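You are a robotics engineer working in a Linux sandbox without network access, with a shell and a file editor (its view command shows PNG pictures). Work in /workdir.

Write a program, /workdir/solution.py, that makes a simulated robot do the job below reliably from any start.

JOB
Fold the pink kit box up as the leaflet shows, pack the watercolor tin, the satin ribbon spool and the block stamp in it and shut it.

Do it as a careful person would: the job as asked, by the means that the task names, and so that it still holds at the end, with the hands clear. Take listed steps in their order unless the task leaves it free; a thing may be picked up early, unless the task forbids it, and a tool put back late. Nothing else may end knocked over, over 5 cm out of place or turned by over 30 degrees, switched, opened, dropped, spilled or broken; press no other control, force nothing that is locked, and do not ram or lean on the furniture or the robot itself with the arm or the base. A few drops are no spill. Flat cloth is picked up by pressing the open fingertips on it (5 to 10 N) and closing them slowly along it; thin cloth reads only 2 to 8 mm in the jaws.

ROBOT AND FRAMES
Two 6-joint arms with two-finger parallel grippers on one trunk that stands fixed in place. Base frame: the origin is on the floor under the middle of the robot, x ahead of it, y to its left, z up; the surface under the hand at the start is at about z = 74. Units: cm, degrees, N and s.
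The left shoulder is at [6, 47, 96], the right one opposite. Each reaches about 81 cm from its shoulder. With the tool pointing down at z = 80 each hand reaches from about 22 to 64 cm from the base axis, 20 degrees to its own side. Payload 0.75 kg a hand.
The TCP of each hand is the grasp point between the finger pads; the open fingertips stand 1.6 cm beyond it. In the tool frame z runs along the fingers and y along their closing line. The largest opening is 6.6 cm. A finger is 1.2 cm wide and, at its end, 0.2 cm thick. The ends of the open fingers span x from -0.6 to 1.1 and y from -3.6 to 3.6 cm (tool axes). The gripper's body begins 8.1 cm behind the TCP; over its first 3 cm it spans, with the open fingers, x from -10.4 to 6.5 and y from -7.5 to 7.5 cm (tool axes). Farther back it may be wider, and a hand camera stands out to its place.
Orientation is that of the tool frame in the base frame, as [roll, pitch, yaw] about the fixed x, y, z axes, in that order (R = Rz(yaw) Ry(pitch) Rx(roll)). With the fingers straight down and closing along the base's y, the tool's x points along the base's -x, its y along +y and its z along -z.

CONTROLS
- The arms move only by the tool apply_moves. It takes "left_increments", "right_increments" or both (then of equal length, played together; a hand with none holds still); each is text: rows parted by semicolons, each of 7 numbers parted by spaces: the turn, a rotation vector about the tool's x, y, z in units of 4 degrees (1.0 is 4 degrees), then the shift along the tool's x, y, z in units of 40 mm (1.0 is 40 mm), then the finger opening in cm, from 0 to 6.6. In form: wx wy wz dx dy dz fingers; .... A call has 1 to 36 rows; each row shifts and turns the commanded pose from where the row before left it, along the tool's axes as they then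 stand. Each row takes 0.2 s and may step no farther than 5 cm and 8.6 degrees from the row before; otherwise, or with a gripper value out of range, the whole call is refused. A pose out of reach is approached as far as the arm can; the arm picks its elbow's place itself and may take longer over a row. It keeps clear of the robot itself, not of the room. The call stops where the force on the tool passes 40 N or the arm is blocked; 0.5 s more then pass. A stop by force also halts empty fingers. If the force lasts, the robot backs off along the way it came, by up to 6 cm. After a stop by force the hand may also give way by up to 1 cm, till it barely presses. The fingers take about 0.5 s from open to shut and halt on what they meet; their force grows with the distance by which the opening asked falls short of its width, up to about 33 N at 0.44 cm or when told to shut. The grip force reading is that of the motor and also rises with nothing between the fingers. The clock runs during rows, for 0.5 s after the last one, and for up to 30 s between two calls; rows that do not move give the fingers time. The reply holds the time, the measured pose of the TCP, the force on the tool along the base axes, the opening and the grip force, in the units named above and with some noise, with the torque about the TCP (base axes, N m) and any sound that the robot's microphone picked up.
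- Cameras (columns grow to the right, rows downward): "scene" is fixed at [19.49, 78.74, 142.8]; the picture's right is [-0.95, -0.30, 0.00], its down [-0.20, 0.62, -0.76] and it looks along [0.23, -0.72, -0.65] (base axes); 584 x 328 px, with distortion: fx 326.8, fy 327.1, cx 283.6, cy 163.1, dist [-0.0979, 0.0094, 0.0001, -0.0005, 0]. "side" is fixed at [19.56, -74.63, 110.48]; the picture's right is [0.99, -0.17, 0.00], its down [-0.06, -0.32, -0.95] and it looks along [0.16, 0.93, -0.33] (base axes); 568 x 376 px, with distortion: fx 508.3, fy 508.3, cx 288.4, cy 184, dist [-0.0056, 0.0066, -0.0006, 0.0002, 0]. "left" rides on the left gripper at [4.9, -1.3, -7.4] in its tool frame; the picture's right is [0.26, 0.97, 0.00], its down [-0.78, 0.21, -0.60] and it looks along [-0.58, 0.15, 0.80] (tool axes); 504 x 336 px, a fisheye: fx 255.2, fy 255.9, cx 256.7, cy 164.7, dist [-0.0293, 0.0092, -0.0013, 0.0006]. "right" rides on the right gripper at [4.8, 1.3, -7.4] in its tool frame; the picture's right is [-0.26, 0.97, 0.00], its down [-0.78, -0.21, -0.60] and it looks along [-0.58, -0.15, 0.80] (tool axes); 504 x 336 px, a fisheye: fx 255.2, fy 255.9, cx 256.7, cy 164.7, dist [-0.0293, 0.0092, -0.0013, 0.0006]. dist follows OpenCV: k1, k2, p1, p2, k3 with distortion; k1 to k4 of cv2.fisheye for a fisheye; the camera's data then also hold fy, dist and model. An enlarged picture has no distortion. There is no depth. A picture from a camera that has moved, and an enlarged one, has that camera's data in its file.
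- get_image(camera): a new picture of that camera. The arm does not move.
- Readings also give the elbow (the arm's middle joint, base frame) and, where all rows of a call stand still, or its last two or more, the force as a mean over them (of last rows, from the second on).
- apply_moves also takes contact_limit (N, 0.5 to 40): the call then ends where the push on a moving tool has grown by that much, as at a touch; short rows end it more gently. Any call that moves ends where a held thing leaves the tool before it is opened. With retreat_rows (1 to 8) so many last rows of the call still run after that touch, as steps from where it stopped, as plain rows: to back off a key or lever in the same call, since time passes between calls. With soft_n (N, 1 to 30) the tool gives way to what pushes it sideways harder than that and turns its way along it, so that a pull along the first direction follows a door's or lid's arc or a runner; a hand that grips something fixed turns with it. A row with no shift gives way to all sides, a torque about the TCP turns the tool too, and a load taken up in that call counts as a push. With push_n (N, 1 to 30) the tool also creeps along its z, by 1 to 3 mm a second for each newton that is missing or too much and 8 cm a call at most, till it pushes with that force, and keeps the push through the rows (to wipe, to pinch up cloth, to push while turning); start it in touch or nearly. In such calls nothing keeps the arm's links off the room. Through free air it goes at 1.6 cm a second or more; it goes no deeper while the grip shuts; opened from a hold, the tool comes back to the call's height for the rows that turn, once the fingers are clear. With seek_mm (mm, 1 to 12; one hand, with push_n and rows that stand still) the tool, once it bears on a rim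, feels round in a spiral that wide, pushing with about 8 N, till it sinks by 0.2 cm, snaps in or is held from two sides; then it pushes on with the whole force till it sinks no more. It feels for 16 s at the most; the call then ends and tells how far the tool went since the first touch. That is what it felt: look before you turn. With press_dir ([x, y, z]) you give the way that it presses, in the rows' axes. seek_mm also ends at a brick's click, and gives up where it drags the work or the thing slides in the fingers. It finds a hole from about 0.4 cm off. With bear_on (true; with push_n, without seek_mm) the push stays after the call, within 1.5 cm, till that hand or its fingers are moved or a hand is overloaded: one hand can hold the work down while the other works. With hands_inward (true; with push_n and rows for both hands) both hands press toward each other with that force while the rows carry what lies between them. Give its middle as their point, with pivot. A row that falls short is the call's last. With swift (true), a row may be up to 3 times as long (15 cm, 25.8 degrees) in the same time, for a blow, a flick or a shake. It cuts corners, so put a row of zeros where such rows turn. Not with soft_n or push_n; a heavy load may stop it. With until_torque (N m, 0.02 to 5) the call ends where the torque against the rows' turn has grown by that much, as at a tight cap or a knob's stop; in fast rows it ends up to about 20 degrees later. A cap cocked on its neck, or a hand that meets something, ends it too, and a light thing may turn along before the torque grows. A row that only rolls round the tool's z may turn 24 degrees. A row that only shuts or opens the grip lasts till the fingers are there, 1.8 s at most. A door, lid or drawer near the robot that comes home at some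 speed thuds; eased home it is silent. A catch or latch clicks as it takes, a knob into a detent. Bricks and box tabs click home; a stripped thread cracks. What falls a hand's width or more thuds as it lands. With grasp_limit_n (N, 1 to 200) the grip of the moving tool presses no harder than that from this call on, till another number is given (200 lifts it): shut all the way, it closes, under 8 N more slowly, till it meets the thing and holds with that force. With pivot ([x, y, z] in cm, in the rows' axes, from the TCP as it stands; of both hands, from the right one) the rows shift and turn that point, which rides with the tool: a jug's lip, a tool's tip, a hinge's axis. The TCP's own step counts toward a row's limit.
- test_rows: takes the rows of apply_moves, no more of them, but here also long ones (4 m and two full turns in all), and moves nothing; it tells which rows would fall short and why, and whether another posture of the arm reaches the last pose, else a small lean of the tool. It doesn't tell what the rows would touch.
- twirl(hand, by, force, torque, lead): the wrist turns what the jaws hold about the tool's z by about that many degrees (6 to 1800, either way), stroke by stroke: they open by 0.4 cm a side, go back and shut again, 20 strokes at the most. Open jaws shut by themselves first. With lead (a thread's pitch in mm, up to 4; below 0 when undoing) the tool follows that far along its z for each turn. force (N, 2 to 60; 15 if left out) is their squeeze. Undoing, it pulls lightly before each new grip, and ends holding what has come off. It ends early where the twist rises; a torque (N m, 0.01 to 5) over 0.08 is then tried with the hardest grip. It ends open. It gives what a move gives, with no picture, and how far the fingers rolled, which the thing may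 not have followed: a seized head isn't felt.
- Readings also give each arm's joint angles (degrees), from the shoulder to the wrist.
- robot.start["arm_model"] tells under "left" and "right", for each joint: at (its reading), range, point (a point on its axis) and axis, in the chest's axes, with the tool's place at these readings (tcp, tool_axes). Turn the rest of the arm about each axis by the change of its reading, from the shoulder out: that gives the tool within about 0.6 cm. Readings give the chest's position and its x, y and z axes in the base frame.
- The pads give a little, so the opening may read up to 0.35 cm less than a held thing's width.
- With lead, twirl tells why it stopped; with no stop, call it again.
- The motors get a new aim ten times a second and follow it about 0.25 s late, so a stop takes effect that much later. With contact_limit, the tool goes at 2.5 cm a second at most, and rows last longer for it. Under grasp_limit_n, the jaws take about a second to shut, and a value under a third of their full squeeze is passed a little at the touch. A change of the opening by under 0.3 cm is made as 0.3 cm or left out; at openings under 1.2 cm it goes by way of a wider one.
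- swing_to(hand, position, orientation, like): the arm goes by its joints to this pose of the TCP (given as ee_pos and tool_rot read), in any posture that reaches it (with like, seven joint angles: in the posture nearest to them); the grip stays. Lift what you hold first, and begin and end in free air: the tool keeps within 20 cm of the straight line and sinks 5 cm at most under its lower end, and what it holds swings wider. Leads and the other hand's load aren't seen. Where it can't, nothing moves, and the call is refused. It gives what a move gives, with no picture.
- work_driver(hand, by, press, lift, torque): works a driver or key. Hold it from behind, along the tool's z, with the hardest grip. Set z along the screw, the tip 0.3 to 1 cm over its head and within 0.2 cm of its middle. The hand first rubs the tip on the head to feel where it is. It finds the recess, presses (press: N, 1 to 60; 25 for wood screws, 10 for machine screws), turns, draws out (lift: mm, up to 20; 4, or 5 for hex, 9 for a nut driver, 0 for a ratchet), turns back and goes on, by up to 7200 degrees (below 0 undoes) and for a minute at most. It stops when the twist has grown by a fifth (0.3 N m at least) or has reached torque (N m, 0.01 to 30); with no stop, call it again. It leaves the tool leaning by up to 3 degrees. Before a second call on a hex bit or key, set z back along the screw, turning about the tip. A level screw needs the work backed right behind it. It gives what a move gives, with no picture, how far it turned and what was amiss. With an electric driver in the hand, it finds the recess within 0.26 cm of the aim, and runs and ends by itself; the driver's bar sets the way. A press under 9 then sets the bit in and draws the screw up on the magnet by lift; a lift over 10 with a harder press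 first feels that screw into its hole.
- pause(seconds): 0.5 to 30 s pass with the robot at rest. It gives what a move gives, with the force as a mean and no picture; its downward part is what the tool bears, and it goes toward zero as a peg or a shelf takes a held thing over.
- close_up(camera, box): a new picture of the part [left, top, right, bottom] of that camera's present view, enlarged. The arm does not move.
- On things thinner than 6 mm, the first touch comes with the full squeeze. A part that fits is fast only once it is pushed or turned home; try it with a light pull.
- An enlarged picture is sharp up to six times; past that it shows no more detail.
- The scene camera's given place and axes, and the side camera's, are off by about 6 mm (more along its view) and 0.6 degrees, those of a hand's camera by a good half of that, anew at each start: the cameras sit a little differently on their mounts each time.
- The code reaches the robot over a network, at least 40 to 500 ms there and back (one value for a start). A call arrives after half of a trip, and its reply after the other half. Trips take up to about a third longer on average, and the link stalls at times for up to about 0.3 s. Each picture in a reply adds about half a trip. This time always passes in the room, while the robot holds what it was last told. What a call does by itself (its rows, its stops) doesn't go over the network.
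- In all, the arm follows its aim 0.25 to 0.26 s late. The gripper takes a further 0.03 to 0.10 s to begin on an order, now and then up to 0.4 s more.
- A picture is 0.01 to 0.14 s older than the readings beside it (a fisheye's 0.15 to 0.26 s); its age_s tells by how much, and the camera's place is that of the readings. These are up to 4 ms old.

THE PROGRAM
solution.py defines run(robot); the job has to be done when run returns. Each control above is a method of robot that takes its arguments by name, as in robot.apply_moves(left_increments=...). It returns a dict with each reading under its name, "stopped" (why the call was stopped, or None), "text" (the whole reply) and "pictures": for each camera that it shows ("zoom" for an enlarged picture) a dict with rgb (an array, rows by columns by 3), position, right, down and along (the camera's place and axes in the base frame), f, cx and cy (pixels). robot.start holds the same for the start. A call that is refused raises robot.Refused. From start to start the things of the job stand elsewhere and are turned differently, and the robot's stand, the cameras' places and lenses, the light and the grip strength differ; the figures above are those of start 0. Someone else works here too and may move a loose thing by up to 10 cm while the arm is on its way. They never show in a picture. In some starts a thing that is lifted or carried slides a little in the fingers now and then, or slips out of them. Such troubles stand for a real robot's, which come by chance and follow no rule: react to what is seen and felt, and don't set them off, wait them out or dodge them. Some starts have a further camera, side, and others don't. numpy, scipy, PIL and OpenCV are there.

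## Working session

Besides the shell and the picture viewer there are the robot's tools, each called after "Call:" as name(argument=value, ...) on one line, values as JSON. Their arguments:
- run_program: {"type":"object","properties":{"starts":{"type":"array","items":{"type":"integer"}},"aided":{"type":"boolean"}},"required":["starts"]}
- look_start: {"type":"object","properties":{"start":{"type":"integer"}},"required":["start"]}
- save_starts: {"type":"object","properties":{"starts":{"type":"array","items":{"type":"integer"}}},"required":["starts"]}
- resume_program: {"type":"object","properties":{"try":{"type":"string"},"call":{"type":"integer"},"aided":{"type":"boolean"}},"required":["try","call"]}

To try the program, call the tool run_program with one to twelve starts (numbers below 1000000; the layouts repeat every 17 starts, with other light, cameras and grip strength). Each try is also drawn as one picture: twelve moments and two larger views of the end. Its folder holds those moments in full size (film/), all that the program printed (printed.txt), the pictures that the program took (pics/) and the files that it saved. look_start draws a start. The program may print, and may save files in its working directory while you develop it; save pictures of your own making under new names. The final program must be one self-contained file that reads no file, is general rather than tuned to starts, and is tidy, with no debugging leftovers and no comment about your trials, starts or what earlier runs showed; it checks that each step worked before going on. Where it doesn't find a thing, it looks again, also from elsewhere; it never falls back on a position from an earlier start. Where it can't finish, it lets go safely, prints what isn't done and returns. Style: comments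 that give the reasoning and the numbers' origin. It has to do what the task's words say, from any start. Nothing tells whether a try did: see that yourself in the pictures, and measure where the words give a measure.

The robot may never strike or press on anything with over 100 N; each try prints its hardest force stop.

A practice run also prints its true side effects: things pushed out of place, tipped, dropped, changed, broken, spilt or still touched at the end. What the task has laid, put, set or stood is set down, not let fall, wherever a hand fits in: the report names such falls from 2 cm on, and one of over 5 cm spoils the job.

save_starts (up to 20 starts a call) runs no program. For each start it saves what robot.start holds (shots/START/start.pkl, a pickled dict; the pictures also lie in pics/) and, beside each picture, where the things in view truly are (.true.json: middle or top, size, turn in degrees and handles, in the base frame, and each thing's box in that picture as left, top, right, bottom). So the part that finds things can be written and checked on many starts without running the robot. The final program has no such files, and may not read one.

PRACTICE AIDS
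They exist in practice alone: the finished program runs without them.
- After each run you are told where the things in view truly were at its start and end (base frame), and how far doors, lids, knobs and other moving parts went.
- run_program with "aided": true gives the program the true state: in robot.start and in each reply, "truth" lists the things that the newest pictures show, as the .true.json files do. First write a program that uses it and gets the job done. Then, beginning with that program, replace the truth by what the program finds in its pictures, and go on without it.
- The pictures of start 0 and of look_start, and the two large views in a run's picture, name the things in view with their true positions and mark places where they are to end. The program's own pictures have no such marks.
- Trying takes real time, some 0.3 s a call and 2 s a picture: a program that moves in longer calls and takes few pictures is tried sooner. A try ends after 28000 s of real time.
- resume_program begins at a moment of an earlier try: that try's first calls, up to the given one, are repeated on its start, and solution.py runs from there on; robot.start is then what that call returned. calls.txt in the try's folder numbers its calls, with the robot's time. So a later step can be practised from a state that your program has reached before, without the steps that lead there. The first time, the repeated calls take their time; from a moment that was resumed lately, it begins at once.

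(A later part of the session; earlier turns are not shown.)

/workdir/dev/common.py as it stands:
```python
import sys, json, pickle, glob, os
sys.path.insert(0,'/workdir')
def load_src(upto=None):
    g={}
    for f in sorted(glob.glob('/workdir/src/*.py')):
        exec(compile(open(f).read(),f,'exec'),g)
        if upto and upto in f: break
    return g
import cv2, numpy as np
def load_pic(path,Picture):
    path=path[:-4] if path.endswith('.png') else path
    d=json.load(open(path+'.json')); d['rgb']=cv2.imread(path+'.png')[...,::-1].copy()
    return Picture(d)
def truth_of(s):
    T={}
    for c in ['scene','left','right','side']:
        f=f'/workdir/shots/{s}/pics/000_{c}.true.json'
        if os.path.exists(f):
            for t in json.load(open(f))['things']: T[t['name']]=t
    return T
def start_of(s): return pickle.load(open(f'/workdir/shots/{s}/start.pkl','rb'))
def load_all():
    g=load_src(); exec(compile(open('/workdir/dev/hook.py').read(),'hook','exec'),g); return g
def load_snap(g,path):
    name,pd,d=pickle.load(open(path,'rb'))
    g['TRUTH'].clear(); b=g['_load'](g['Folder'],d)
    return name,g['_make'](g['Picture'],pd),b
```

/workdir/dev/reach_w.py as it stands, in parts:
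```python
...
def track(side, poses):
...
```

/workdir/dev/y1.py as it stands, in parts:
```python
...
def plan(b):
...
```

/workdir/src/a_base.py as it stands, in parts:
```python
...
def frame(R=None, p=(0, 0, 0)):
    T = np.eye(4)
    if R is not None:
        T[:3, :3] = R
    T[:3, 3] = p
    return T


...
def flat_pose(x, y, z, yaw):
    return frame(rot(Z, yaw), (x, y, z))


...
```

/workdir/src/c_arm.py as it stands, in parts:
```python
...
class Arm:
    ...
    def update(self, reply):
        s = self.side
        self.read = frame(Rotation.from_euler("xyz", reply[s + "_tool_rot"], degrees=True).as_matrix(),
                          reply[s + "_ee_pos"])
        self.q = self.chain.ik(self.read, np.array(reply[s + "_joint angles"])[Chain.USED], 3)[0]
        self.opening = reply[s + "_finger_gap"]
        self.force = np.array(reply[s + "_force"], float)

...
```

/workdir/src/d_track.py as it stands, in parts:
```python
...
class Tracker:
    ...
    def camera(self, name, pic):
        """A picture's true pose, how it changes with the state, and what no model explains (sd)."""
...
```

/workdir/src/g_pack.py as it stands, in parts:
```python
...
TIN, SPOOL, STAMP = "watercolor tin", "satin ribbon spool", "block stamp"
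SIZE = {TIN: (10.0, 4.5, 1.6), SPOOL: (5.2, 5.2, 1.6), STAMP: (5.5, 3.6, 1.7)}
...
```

View /workdir/pics/m.png

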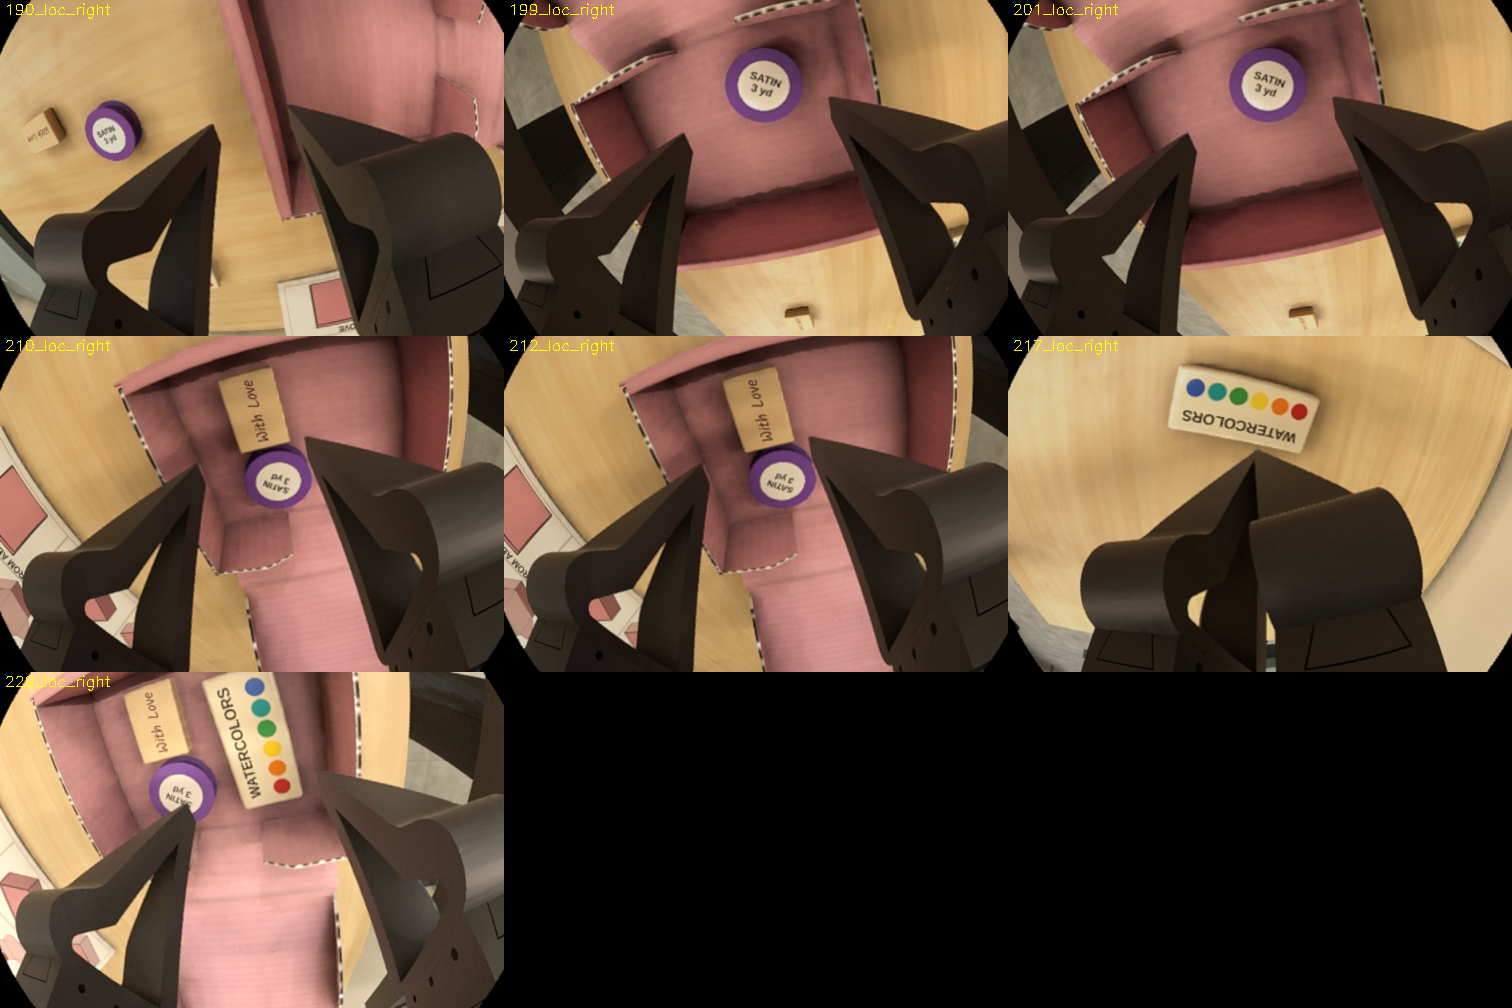

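View /workdir/pics/m2.png

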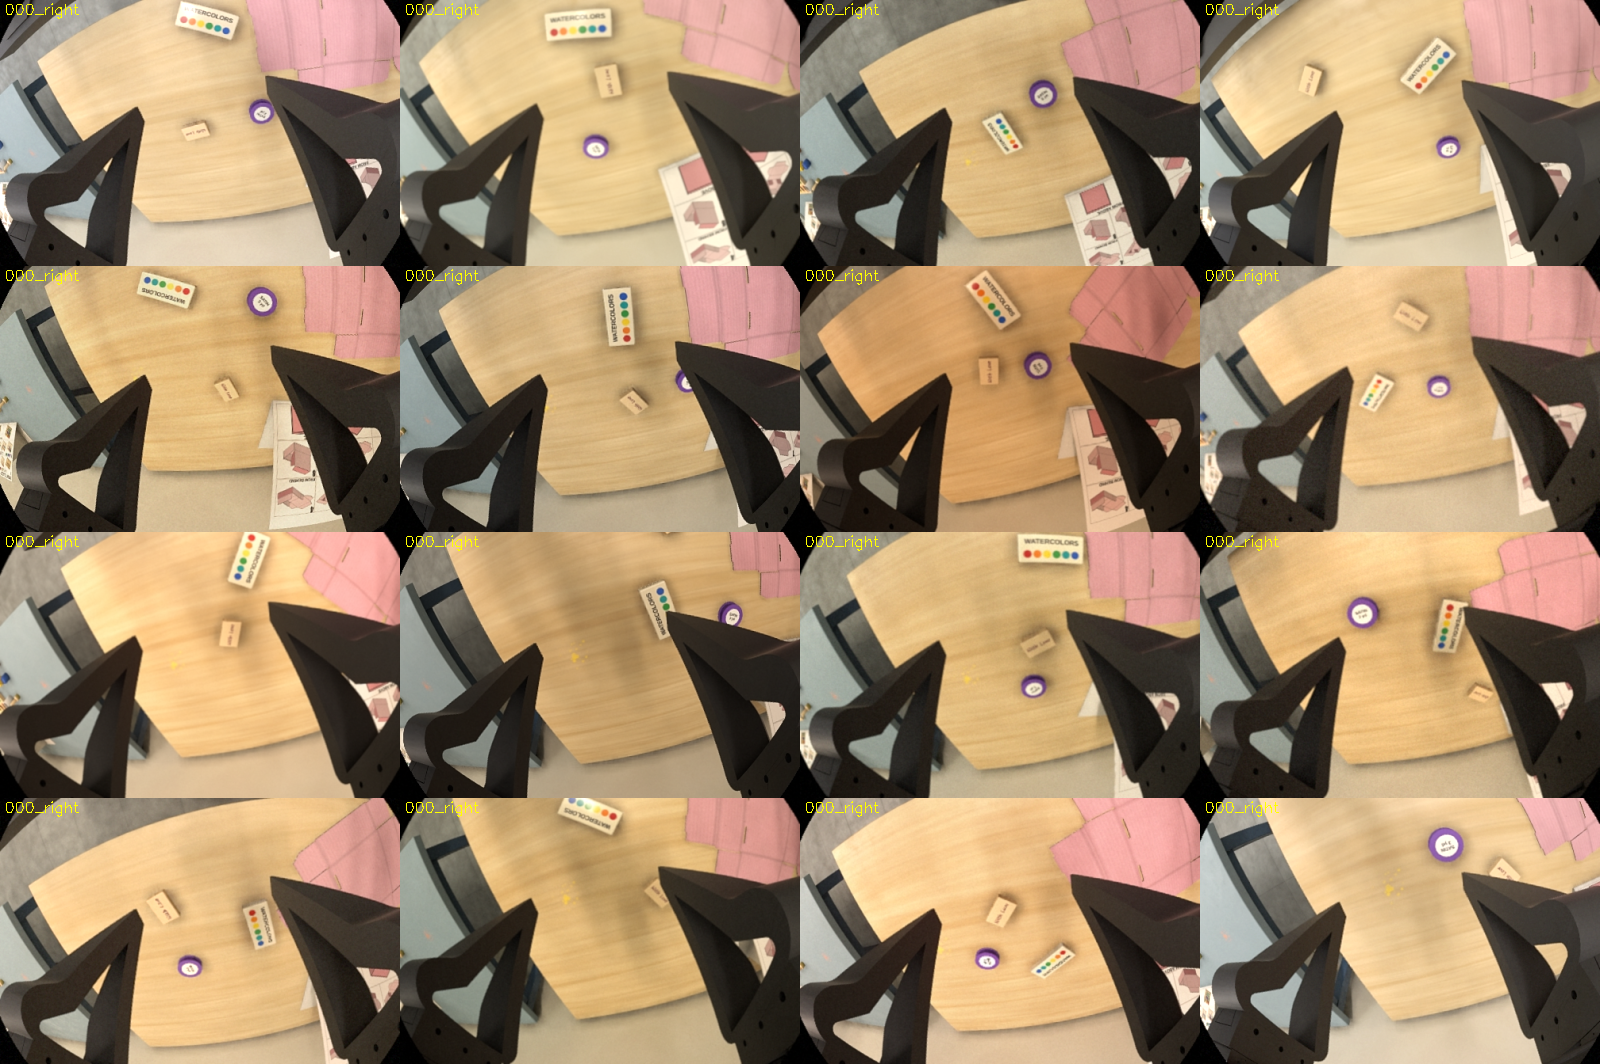

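```bash
cd /workdir && sed -i "s/b=g\['_load'\](g\['Folder'\],d)/b=g['_load'](g['Packer'],d)/" dev/common.py && cat > dev/it0.py <<'E'
from common import *
g=load_all(); globals().update({k:v for k,v in g.items() if not k.startswith('__')})
tiles=[]
for f,n in (('217',TIN),('229',TIN),('199',SPOOL),('210',STAMP),('229',STAMP),('190',STAMP)):
    name,pic,b=load_snap(g,glob.glob('/workdir/runs/051_start24/s/%s_loc_right.pkl'%f)[0])
    t=g['TRUTH'][n]; pic.pose=b.track.camera(name,pic)[0]
    T=flat_pose(*t['centre'][:2],t['foot_top_z'][1],t['yaw'])
    im,ok=pic.plan(T,(-6,-4),(6,4),0.025); im=np.ascontiguousarray(im[::-1,:,::-1])
    for x in range(-5,6): cv2.line(im,(int((x+6)*40),0),(int((x+6)*40),12),(0,0,255),1)
    for y in range(-3,4): cv2.line(im,(0,int((4-y)*40)),(12,int((4-y)*40)),(0,0,255),1)
    l,w,_=SIZE[n]; cv2.rectangle(im,(int((6-l/2)*40),int((4-w/2)*40)),(int((6+l/2)*40),int((4+w/2)*40)),(0,255,0),1)
    tiles.append(im)
cv2.imwrite('/workdir/pics/m.png',np.vstack([np.hstack(tiles[:3]),np.hstack(tiles[3:])]))
E
cd dev && python3 it0.py
```

```text
(no output)
```

View /workdir/pics/m.png

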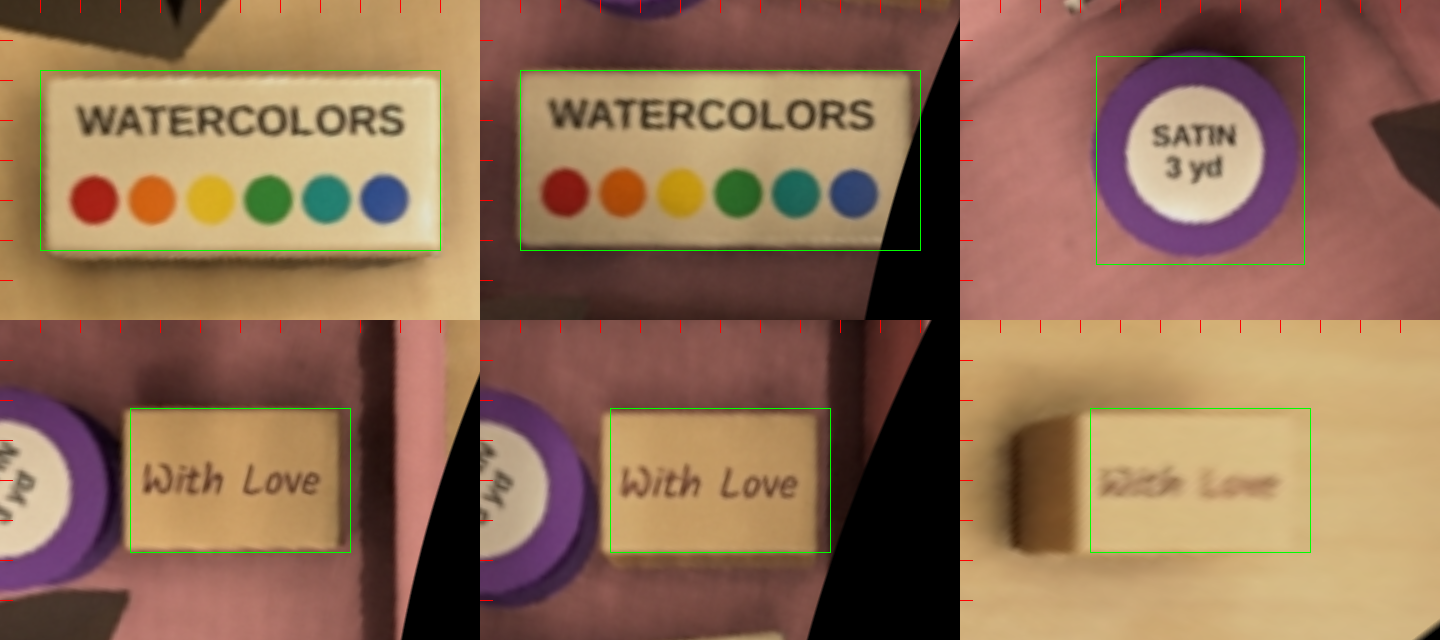

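```bash
cd /workdir && for r in $(ls -d runs/0[12]*); do echo "$r $(grep -c . $r/printed.txt) $(grep -n "def slide\|def drag" $r/solution.py | tr '\n' ' ')"; done | tail -32; for r in 021 022 023; do for d in runs/${r}_*; do echo == $d; grep -A22 "def slide" $d/solution.py | head -26; head -5 $d/printed.txt | cut -c1-160; break; done; done 2>/dev/null | head -100
```

```text
runs/010_start5 10 
runs/011_start5 11 
runs/012_start5 0 
runs/013_start5 9 
runs/014_start5 12 
runs/015_start5 20 
runs/016_start5 11 
runs/017_start5 6 
runs/018_start5 18 
runs/019_start5 24 
runs/020_start7 42 793:    def slide(self, goal, spots, lean=25.0, force=9.0): 1029:    def drag(): 
runs/021_start7 24 793:    def slide(self, goal, spots, lean=25.0, force=9.0): 1029:    def drag(): 
runs/022_start7 34 793:    def slide(self, goal, spot=(0, 5)): 1034:    def drag(): 
runs/023_start7 9 793:    def slide(self, goal, spot=(0, 5)): 1029:    def drag(): 
runs/024_start7 29 793:    def slide(self, goal, spot=(0, 5)): 1034:    def drag(): 
runs/025_start7 19 802:    def slide(self, goal, spot=(0, 5)): 1056:    def drag(): 
runs/026_start7 23 802:    def slide(self, goal, spot=(0, 5)): 1056:    def drag(): 
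runs/027_start7 14 809:    def slide(self, goal, spot=(0, 5)): 1064:    def drag(): 
runs/028_start12 39 811:    def slide(self, goal, spot=(0, 5)): 1056:    def drag(): 
runs/028_start26 33 811:    def slide(self, goal, spot=(0, 5)): 1056:    def drag(): 
runs/029_start26 21 811:    def slide(self, goal, spot=(0, 5)): 1056:    def drag(): 
== runs/021_start7
    def slide(self, goal, spots, lean=25.0, force=9.0):
        """Fingertips press on the blank at these spots (by side) and draw it over the table to goal."""
        start = self.track.box
        steps = int(max(*gap_between(start, goal)) / 3) + 1
        local = {side: hand(vec(*spot, HALF), leaning(lean, SHOULDER_WAY[side]), self.closing(self.arms[side]))
                 for side, spot in spots.items()}

        def pose(side, s, up=0.0):
            T = local[side]
            tip = apply(blend(start, goal, s) @ T, TIP) + up * Z
            return frame(T[:3, :3], tip - T[:3, :3] @ TIP)
        self.play(*[Path(self.arms[k]).over(pose(k, 0, 2), 9, gap=0).to(pose(k, 0, 0.3), 4).wait(1) for k in spots])
        paths = [Path(self.arms[k]).to(pose(k, 0), 1.5).to(pose(k, 0), push=-force * Z, rows=3) for k in spots]
        for s in np.linspace(0, 1, 3 * steps + 1)[1:]:
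            for p in paths:
                p.to(pose(p.arm.side, s), 100, push=-force * Z)
        self.play(*[p.wait(2).to(p.pose, rows=2).by(8 * Z) for p in paths])
        b = self.track.at["box"].start
        self.track.x[[b, b + 1, b + 5]] = *goal[:2, 3], yaw_of(goal)
        self.track.loosen_box(1.0, 3.0)

    def pinch_up(self, arm, name, shift, lean, y, roll=42.0):
        """Lifts a flat panel: one fingertip stands in the crease, the other grips the free edge,
lean 0 gap 0 F 9 asked [-2.  2.  0.] tip [-1.87  2.03 -0.02] z 74.17315936734742 box [-1.6  1.6] 0.0 force [ 9.2 -9.8  1.9]
lean 0 gap 6.6 F 9 asked [ 2. -2.  0.] tip [ 1.77 -1.83 -0.01] z 74.1705681899916 box [ 1.6 -1.9] 0.0 force [-12.2  12.8  20.1]
lean 25 gap 0 F 9 asked [-2.  2.  0.] tip [-2.16  1.99  0.  ] z 74.43755613843179 box [-1.7  1.6] 0.0 force [ 8.5 -7.4 -1.1]
lean 25 gap 0 F 9 asked [ 2. -2.  0.] tip [ 1.73 -1.9  -0.09] z 74.36290933400711 box [ 1.7 -1.9] 0.0 force [-10.5  10.2  18.2]
Traceback (most recent call last):
== runs/022_start7
    def slide(self, goal, spot=(0, 5)):
        """A left fingertip presses on the blank and draws it over the table to goal. Its friction
        cannot turn the blank as well, so for a turn the right one pushes the inner wall's edge."""
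        start = self.track.box
        turn = wrap(yaw_of(goal) - yaw_of(start))
        tips = {self.left: ((*spot, HALF), 7.0, 0 * X)}
        if abs(turn) > 1.5:
            way = np.sign(turn) * X
            tips[self.right] = (vec(0, -18, -HALF) - 8.5 * way, 3.0, way)

        def pose(arm, s, up=0.0, back=0.0):
            point, _, way = tips[arm]
            B = blend(start, goal, s)
            y = self.closing(arm) if arm is self.left else B[:3, :3] @ self.closing(arm)
            return hand(apply(B, point - back * way) + up * Z, leaning(22, SHOULDER_WAY[arm.side]), y)
        self.play(*[Path(a).over(pose(a, 0, 2, 0.8), 9, gap=0).to(pose(a, 0, 0.3, 0.8), 4).wait(1) for a in tips])
        paths = [Path(a).to(pose(a, 0, 0, 0.8), 1.5).to(pose(a, 0, 0, 0.8), push=-tips[a][1] * Z, rows=3) for a in tips]
        for s in np.linspace(0, 1, int(max(gap_between(start, goal)[0], abs(turn) * 0.6)) + 3):
            for p in paths:
                way = unit(pose(p.arm, s + 0.01)[:3, 3] - pose(p.arm, s)[:3, 3])
                p.to(pose(p.arm, s), 100, push=4 * way - tips[p.arm][1] * Z)
        self.play(*[p.wait(2).to(p.pose, rows=2).by(8 * Z) for p in paths])
        b = self.track.at["box"].start
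box [37.6, 4.1, 74.2] 5.0 tilt 0 
box [39.0, 5.2, 74.2] -2.0 tilt 0 
MARK drag call 22 t=38.8 box [39.0, 5.2, 74.2] -2.0 tilt 0 
   pinch sideR 5.85 box [38.6, 5.3, 74.1] -1.0 tilt 0 sideR=40.5
True
== runs/023_start7
    def slide(self, goal, spot=(0, 5)):
        """A left fingertip presses on the blank and draws it over the table to goal. Its friction
        cannot turn the blank as well, so for a turn the right one pushes the inner wall's edge."""
        start = self.track.box
        turn = wrap(yaw_of(goal) - yaw_of(start))
        tips = {self.left: ((*spot, HALF), 7.0, 0 * X)}
        if abs(turn) > 1.5:
            way = np.sign(turn) * X
            tips[self.right] = (vec(0, -18, -HALF) - 8.5 * way, 3.0, way)

        def pose(arm, s, up=0.0, back=0.0):
            point, _, way = tips[arm]
            B = blend(start, goal, s)
            y = self.closing(arm) if arm is self.left else B[:3, :3] @ self.closing(arm)
            return hand(apply(B, point - back * way) + up * Z, leaning(22, SHOULDER_WAY[arm.side]), y)
        self.play(*[Path(a).over(pose(a, 0, 2, 0.8), 9, gap=0).to(pose(a, 0, 0.3, 0.8), 4).wait(1) for a in tips])
        paths = [Path(a).to(pose(a, 0, 0, 0.8), 1.5).to(pose(a, 0, 0, 0.8), push=-tips[a][1] * Z, rows=3) for a in tips]
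        for s in np.linspace(0, 1, int(max(gap_between(start, goal)[0], abs(turn) * 0.6)) + 3):
            for p in paths:
                way = unit(pose(p.arm, s + 0.01)[:3, 3] - pose(p.arm, s)[:3, 3])
                p.to(pose(p.arm, s), 100, push=4 * way - tips[p.arm][1] * Z)
        self.play(*[p.wait(2).to(p.pose, rows=2).by(8 * Z) for p in paths])
        b = self.track.at["box"].start
   ear frontearR box [38.6, 5.3, 74.1] 1.0 tilt 0 sideL=72.9 sideR=65.3 frontearR=132.8 inner=18.5
   ear frontearL box [38.6, 5.3, 74.1] 1.0 tilt 0 sideL=66.2 frontearL=135.5 sideR=65.3 frontearR=76.5 inner=18.5
MARK ears call 82 t=201.8 box [38.6, 5.3, 74.1] 1.0 tilt 0 sideL=66.2 frontearL=77.9 sideR=65.3 frontearR=76.5 inner=18.5
   raised front box [38.6, 5.3, 74.1] 1.0 tilt 0 sideL=66.2 frontearL=88.6 sideR=65.3 frontearR=88.8 front=87.2 rim=7.8 inner=31.1
MARK front call 87 t=220.1 box [38.6, 5.3, 74.1] 1.0 tilt 0 sideL=66.2 frontearL=77.9 sideR=65.3 frontearR=76.5 front=47.1 rim=1.4 inner=20.3
```

```bash
cd /workdir && head -12 runs/020_start7/printed.txt | cut -c1-150; grep -A8 "def drag" runs/020_start7/solution.py; grep -A12 "def drag" runs/021_start7/solution.py; for d in runs/028_start12 runs/028_start26 runs/029_start26; do echo == $d; cut -c1-170 $d/printed.txt | head -24; done
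```

```text
(np.float64(1.0), 157) (np.float64(0.9940119760479041), 167)
(np.float64(0.9132947976878613), 173) (np.float64(1.0), 90)
(np.float64(0.9794520547945206), 146) (np.float64(0.9933774834437086), 151)
(np.float64(0.9663461538461539), 208) (np.float64(1.0), 177)
MARK cal call 12 t=17.9 box [41.5, 5.9, 74.1] 18.0 tilt 0 
MARK drag call 17 t=29.9 box [41.2, 5.3, 74.2] 15.0 tilt 0 
   pinch sideR 5.82 box [41.2, 5.3, 74.1] 15.0 tilt 0 sideR=41.1
True
   pinch sideL 5.93 box [41.2, 5.2, 74.1] 16.0 tilt 0 sideL=41.7 sideR=18.3
True
   pinch inner 5.67 box [41.2, 5.2, 74.2] 16.0 tilt 0 sideL=16.6 sideR=18.3 inner=41.4
True
    def drag():
        b.slide(flat_pose(39, 5, TABLE_Z + HALF, 0), {'left': (0, 11), 'right': (0, -11)}); sync(b); b.look('left'); b.look('right')
    def pinch(arm, name, shift, lean, y):
        print(b.pinch_up(arm, name, shift, lean, y)); b.track.expect_fold(name, 20, 4); sync(b); b.look(arm.side)
    def pinches():
        park(b, R, 20); pinch(L, 'sideR', 3, leaning(8, Y), X); pinch(L, 'sideL', 3, leaning(8, Y), X)
        park(b, L); pinch(R, 'inner', 0, leaning(8, -X), Y)
    def sides():
        b.hold(R, (0, -5.5), 27)
    def drag():
        b.slide(flat_pose(39, 5, TABLE_Z + HALF, 0), {'left': (0, 11), 'right': (0, -11)}); sync(b); b.look('left'); b.look('right')
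    def pinch(arm, name, shift, lean, y):
        print(b.pinch_up(arm, name, shift, lean, y)); b.track.expect_fold(name, 20, 4); sync(b); b.look(arm.side)
    def pinches():
        park(b, R, 20); pinch(L, 'sideR', 3, leaning(8, Y), X); pinch(L, 'sideL', 3, leaning(8, Y), X)
        park(b, L); pinch(R, 'inner', 0, leaning(8, -X), Y)
    def sides():
        b.hold(R, (0, -5.5), 27)
        for n in ('sideR', 'sideL'):
            sync(b); b.fold_over(L, n, 4, leaning(22, Y), X, 132)
        park(b, L); b.let_go(R); park(b, R); sync(b); b.look('left'); b.look('right')
    def ears():
== runs/028_start12
MARK cal call 12 t=14.9 box [39.3, 3.6, 74.1] 22.0 tilt 0 
box [38.7, 5.1, 74.2] 0.0 tilt 0 
MARK drag call 17 t=25.9 box [38.7, 5.1, 74.2] 0.0 tilt 0 
   pinch sideR 5.42 box [38.3, 5.3, 74.1] 1.0 tilt 0 
False
   pinch sideL 5.9 box [38.2, 5.2, 74.1] 1.0 tilt 0 sideL=41.8
True
   pinch inner 5.67 box [38.2, 5.1, 74.2] 1.0 tilt 0 sideL=18.2 inner=41.4
True
MARK pinches call 49 t=86.0 box [38.2, 5.2, 74.2] 1.0 tilt 0 sideL=18.2? inner=18.3
   insist -1.1 
   over sideR box [38.2, 5.1, 74.1] 1.0 tilt 0 sideL=18.2 inner=18.2
   insist 0.78 
   insist 0.02 
   over sideL box [38.2, 5.1, 74.1] 1.0 tilt 0 sideL=158.9 frontearL=-70.4 backearL=-70.4 inner=18.2
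MARK sides call 69 t=133.8 box [38.2, 5.1, 74.2] 1.0 tilt 0 sideL=88.7? frontearL=-36.0 backearL=-36.0 inner=18.2
Traceback (most recent call last):
  File "solution.py", line 1083, in run
    stages(b, plan(b), FROM and FROM[1], TO)
    ~~~~~~^^^^^^^^^^^^^^^^^^^^^^^^^^^^^^^^^^
== runs/028_start26
MARK cal call 12 t=15.4 box [38.5, 2.1, 74.1] -38.0 tilt 0 
box [37.9, 2.7, 74.2] -38.0 tilt 0 
box [37.9, 2.7, 74.2] -38.0 tilt 0 
MARK drag call 24 t=30.7 box [37.9, 2.7, 74.2] -38.0 tilt 0 
Traceback (most recent call last):
  File "solution.py", line 1083, in run
    stages(b, plan(b), FROM and FROM[1], TO)
    ~~~~~~^^^^^^^^^^^^^^^^^^^^^^^^^^^^^^^^^^
  File "solution.py", line 1025, in stages
    f(); mark(b, n)
    ~^^
  File "solution.py", line 1064, in pinches
    park(b, R, 20); pinch(L, 'sideR', 3, leaning(8, Y), X); pinch(L, 'sideL', 3, leaning(8, Y), X)
                    ~~~~~^^^^^^^^^^^^^^^^^^^^^^^^^^^^^^^^^
  File "solution.py", line 1062, in pinch
    print(b.pinch_up(arm, name, shift, lean, y)); b.track.expect_fold(name, 20, 4); sync(b); b.look(arm.side)
          ~~~~~~~~~~^^^^^^^^^^^^^^^^^^^^^^^^^^^
  File "solution.py", line 847, in pinch_up
    self.play(Path(arm).over(pose(0, OPEN, 2), 9, gap=OPEN).to(pose(0, OPEN, 0.6), 4).wait(1))
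    ~~~~~~~~~^^^^^^^^^^^^^^^^^^^^^^^^^^^^^^^^^^^^^^^^^^^^^^^^^^^^^^^^^^^^^^^^^^^^^^^^^^^^^^^^^
== runs/029_start26
["right hand out of reach, approached as far as the arm can: row 10 (row 10: the arm would meet the robot's body; short by 1.0 cm and 0.0 degrees)", "left joints allow a 
    left wish [41.6   6.02 74.76] is [41.42  5.82 76.69] [ 0.2 -1.4  4.2]
    right wish [20.02 -6.22 74.44] is [20.13 -6.25 80.58] [0.8 1.4 4.5]
["right hand out of reach, approached as far as the arm can: row 1 (row 1: the arm would meet the robot's body; short by 3.9 cm and 2.0 degrees)", "left joints allow a tu
    left wish [40.12  8.66 74.46] is [41.61  6.1  74.47] [-2.3  1.8  3. ]
    right wish [ 25.83 -11.26  74.17] is [20.13 -6.51 79.54] [1.2 2.  5. ]
["left joints allow a turn about the tool's z of: [110.0, -230.0]", "right joints allow a turn about the tool's z of: [210.0, -140.0]"]
    left wish [39.   10.   82.46] is [41.41  6.63 82.58] [ 0.9 -0.7 -6.3]
    right wish [ 30.5  -13.    82.18] is [24.98 -7.73 85.86] [-0.3  0.6 -7.2]
box [37.9, 2.8, 74.2] -38.0 tilt 0 
["right hand out of reach, approached as far as the arm can: row 10 (row 10: the arm would meet the robot's body; short by 0.4 cm and 0.0 degrees)", "left joints allow a 
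    left wish [41.    6.71 74.76] is [41.94  5.78 74.43] [ 1.2 -1.   6. ]
    right wish [19.43 -5.55 74.44] is [19.29 -3.69 81.14] [0.9 1.  4.9]
["right hand out of reach, approached as far as the arm can: row 1 (row 1: the arm would meet the robot's body; short by 4.9 cm and 7.0 degrees)", "left joints allow a tu
    left wish [39.88  8.94 74.46] is [42.86  5.13 77.22] [ 8.4 -8.7 -5.4]
    right wish [ 25.59 -10.99  74.17] is [19.3  -3.71 81.1 ] [0.2 1.3 4.1]
["right hand out of reach, approached as far as the arm can: row 1 (row 1: the arm would meet the robot's body; short by 0.5 cm and 1.0 degrees)", "left joints allow a tu
    left wish [39.   10.   82.46] is [42.79  5.27 77.15] [ 9.9 -9.  -6.4]
    right wish [ 30.5  -13.    82.18] is [19.29 -3.73 81.08] [1.9 0.3 4.3]
box [37.9, 2.8, 74.2] -38.0 tilt 0 
MARK drag call 24 t=30.5 box [37.9, 2.8, 74.2] -38.0 tilt 0 
```

```bash
cd /workdir
cat > dev/it1.py <<'E'
from common import *
g=load_all(); globals().update({k:v for k,v in g.items() if not k.startswith('__')})
# lettering of the stamp, centred on its top
ims=[]
for f,dx,dy in (('210',-0.22,-0.02),('229',-0.27,-0.06)):
    name,pic,b=load_snap(g,glob.glob('/workdir/runs/051_start24/s/%s_loc_right.pkl'%f)[0])
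    t=g['TRUTH'][STAMP]; pic.pose=b.track.camera(name,pic)[0]
    T=flat_pose(*t['centre'][:2],t['foot_top_z'][1],t['yaw'])@frame(p=(dx,dy,0))
    im,ok=pic.plan(T,(-2.4+0.0125,-0.6+0.0125),(2.4,0.6),0.025); im=im[::-1].astype(np.float32).mean(2)
    im=1-im/np.percentile(im,75); ims.append(cv2.resize(im,(32,8),interpolation=cv2.INTER_AREA))
a=np.mean(ims,0); print(a.max(), np.corrcoef(ims[0].ravel(),ims[1].ravel())[0,1])
for r in np.clip(np.round(a/a.max()*9-0.3),0,9).astype(int): print('"'+''.join(str(v) if v else ' ' for v in r)+'",')
E
cd dev && python3 it1.py
```

```text
0.43983 0.9288073608052324
"                      1111111112",
" 11 42 211 24      2   111111112",
" 33 2612362351    25  1212121222",
" 331 5355945683   43  6656356752",
" 467153535 6754   61 35467668652",
" 66465344628351   73346627746522",
" 1  3 111422 2    44214313315522",
"                        11111112",
```

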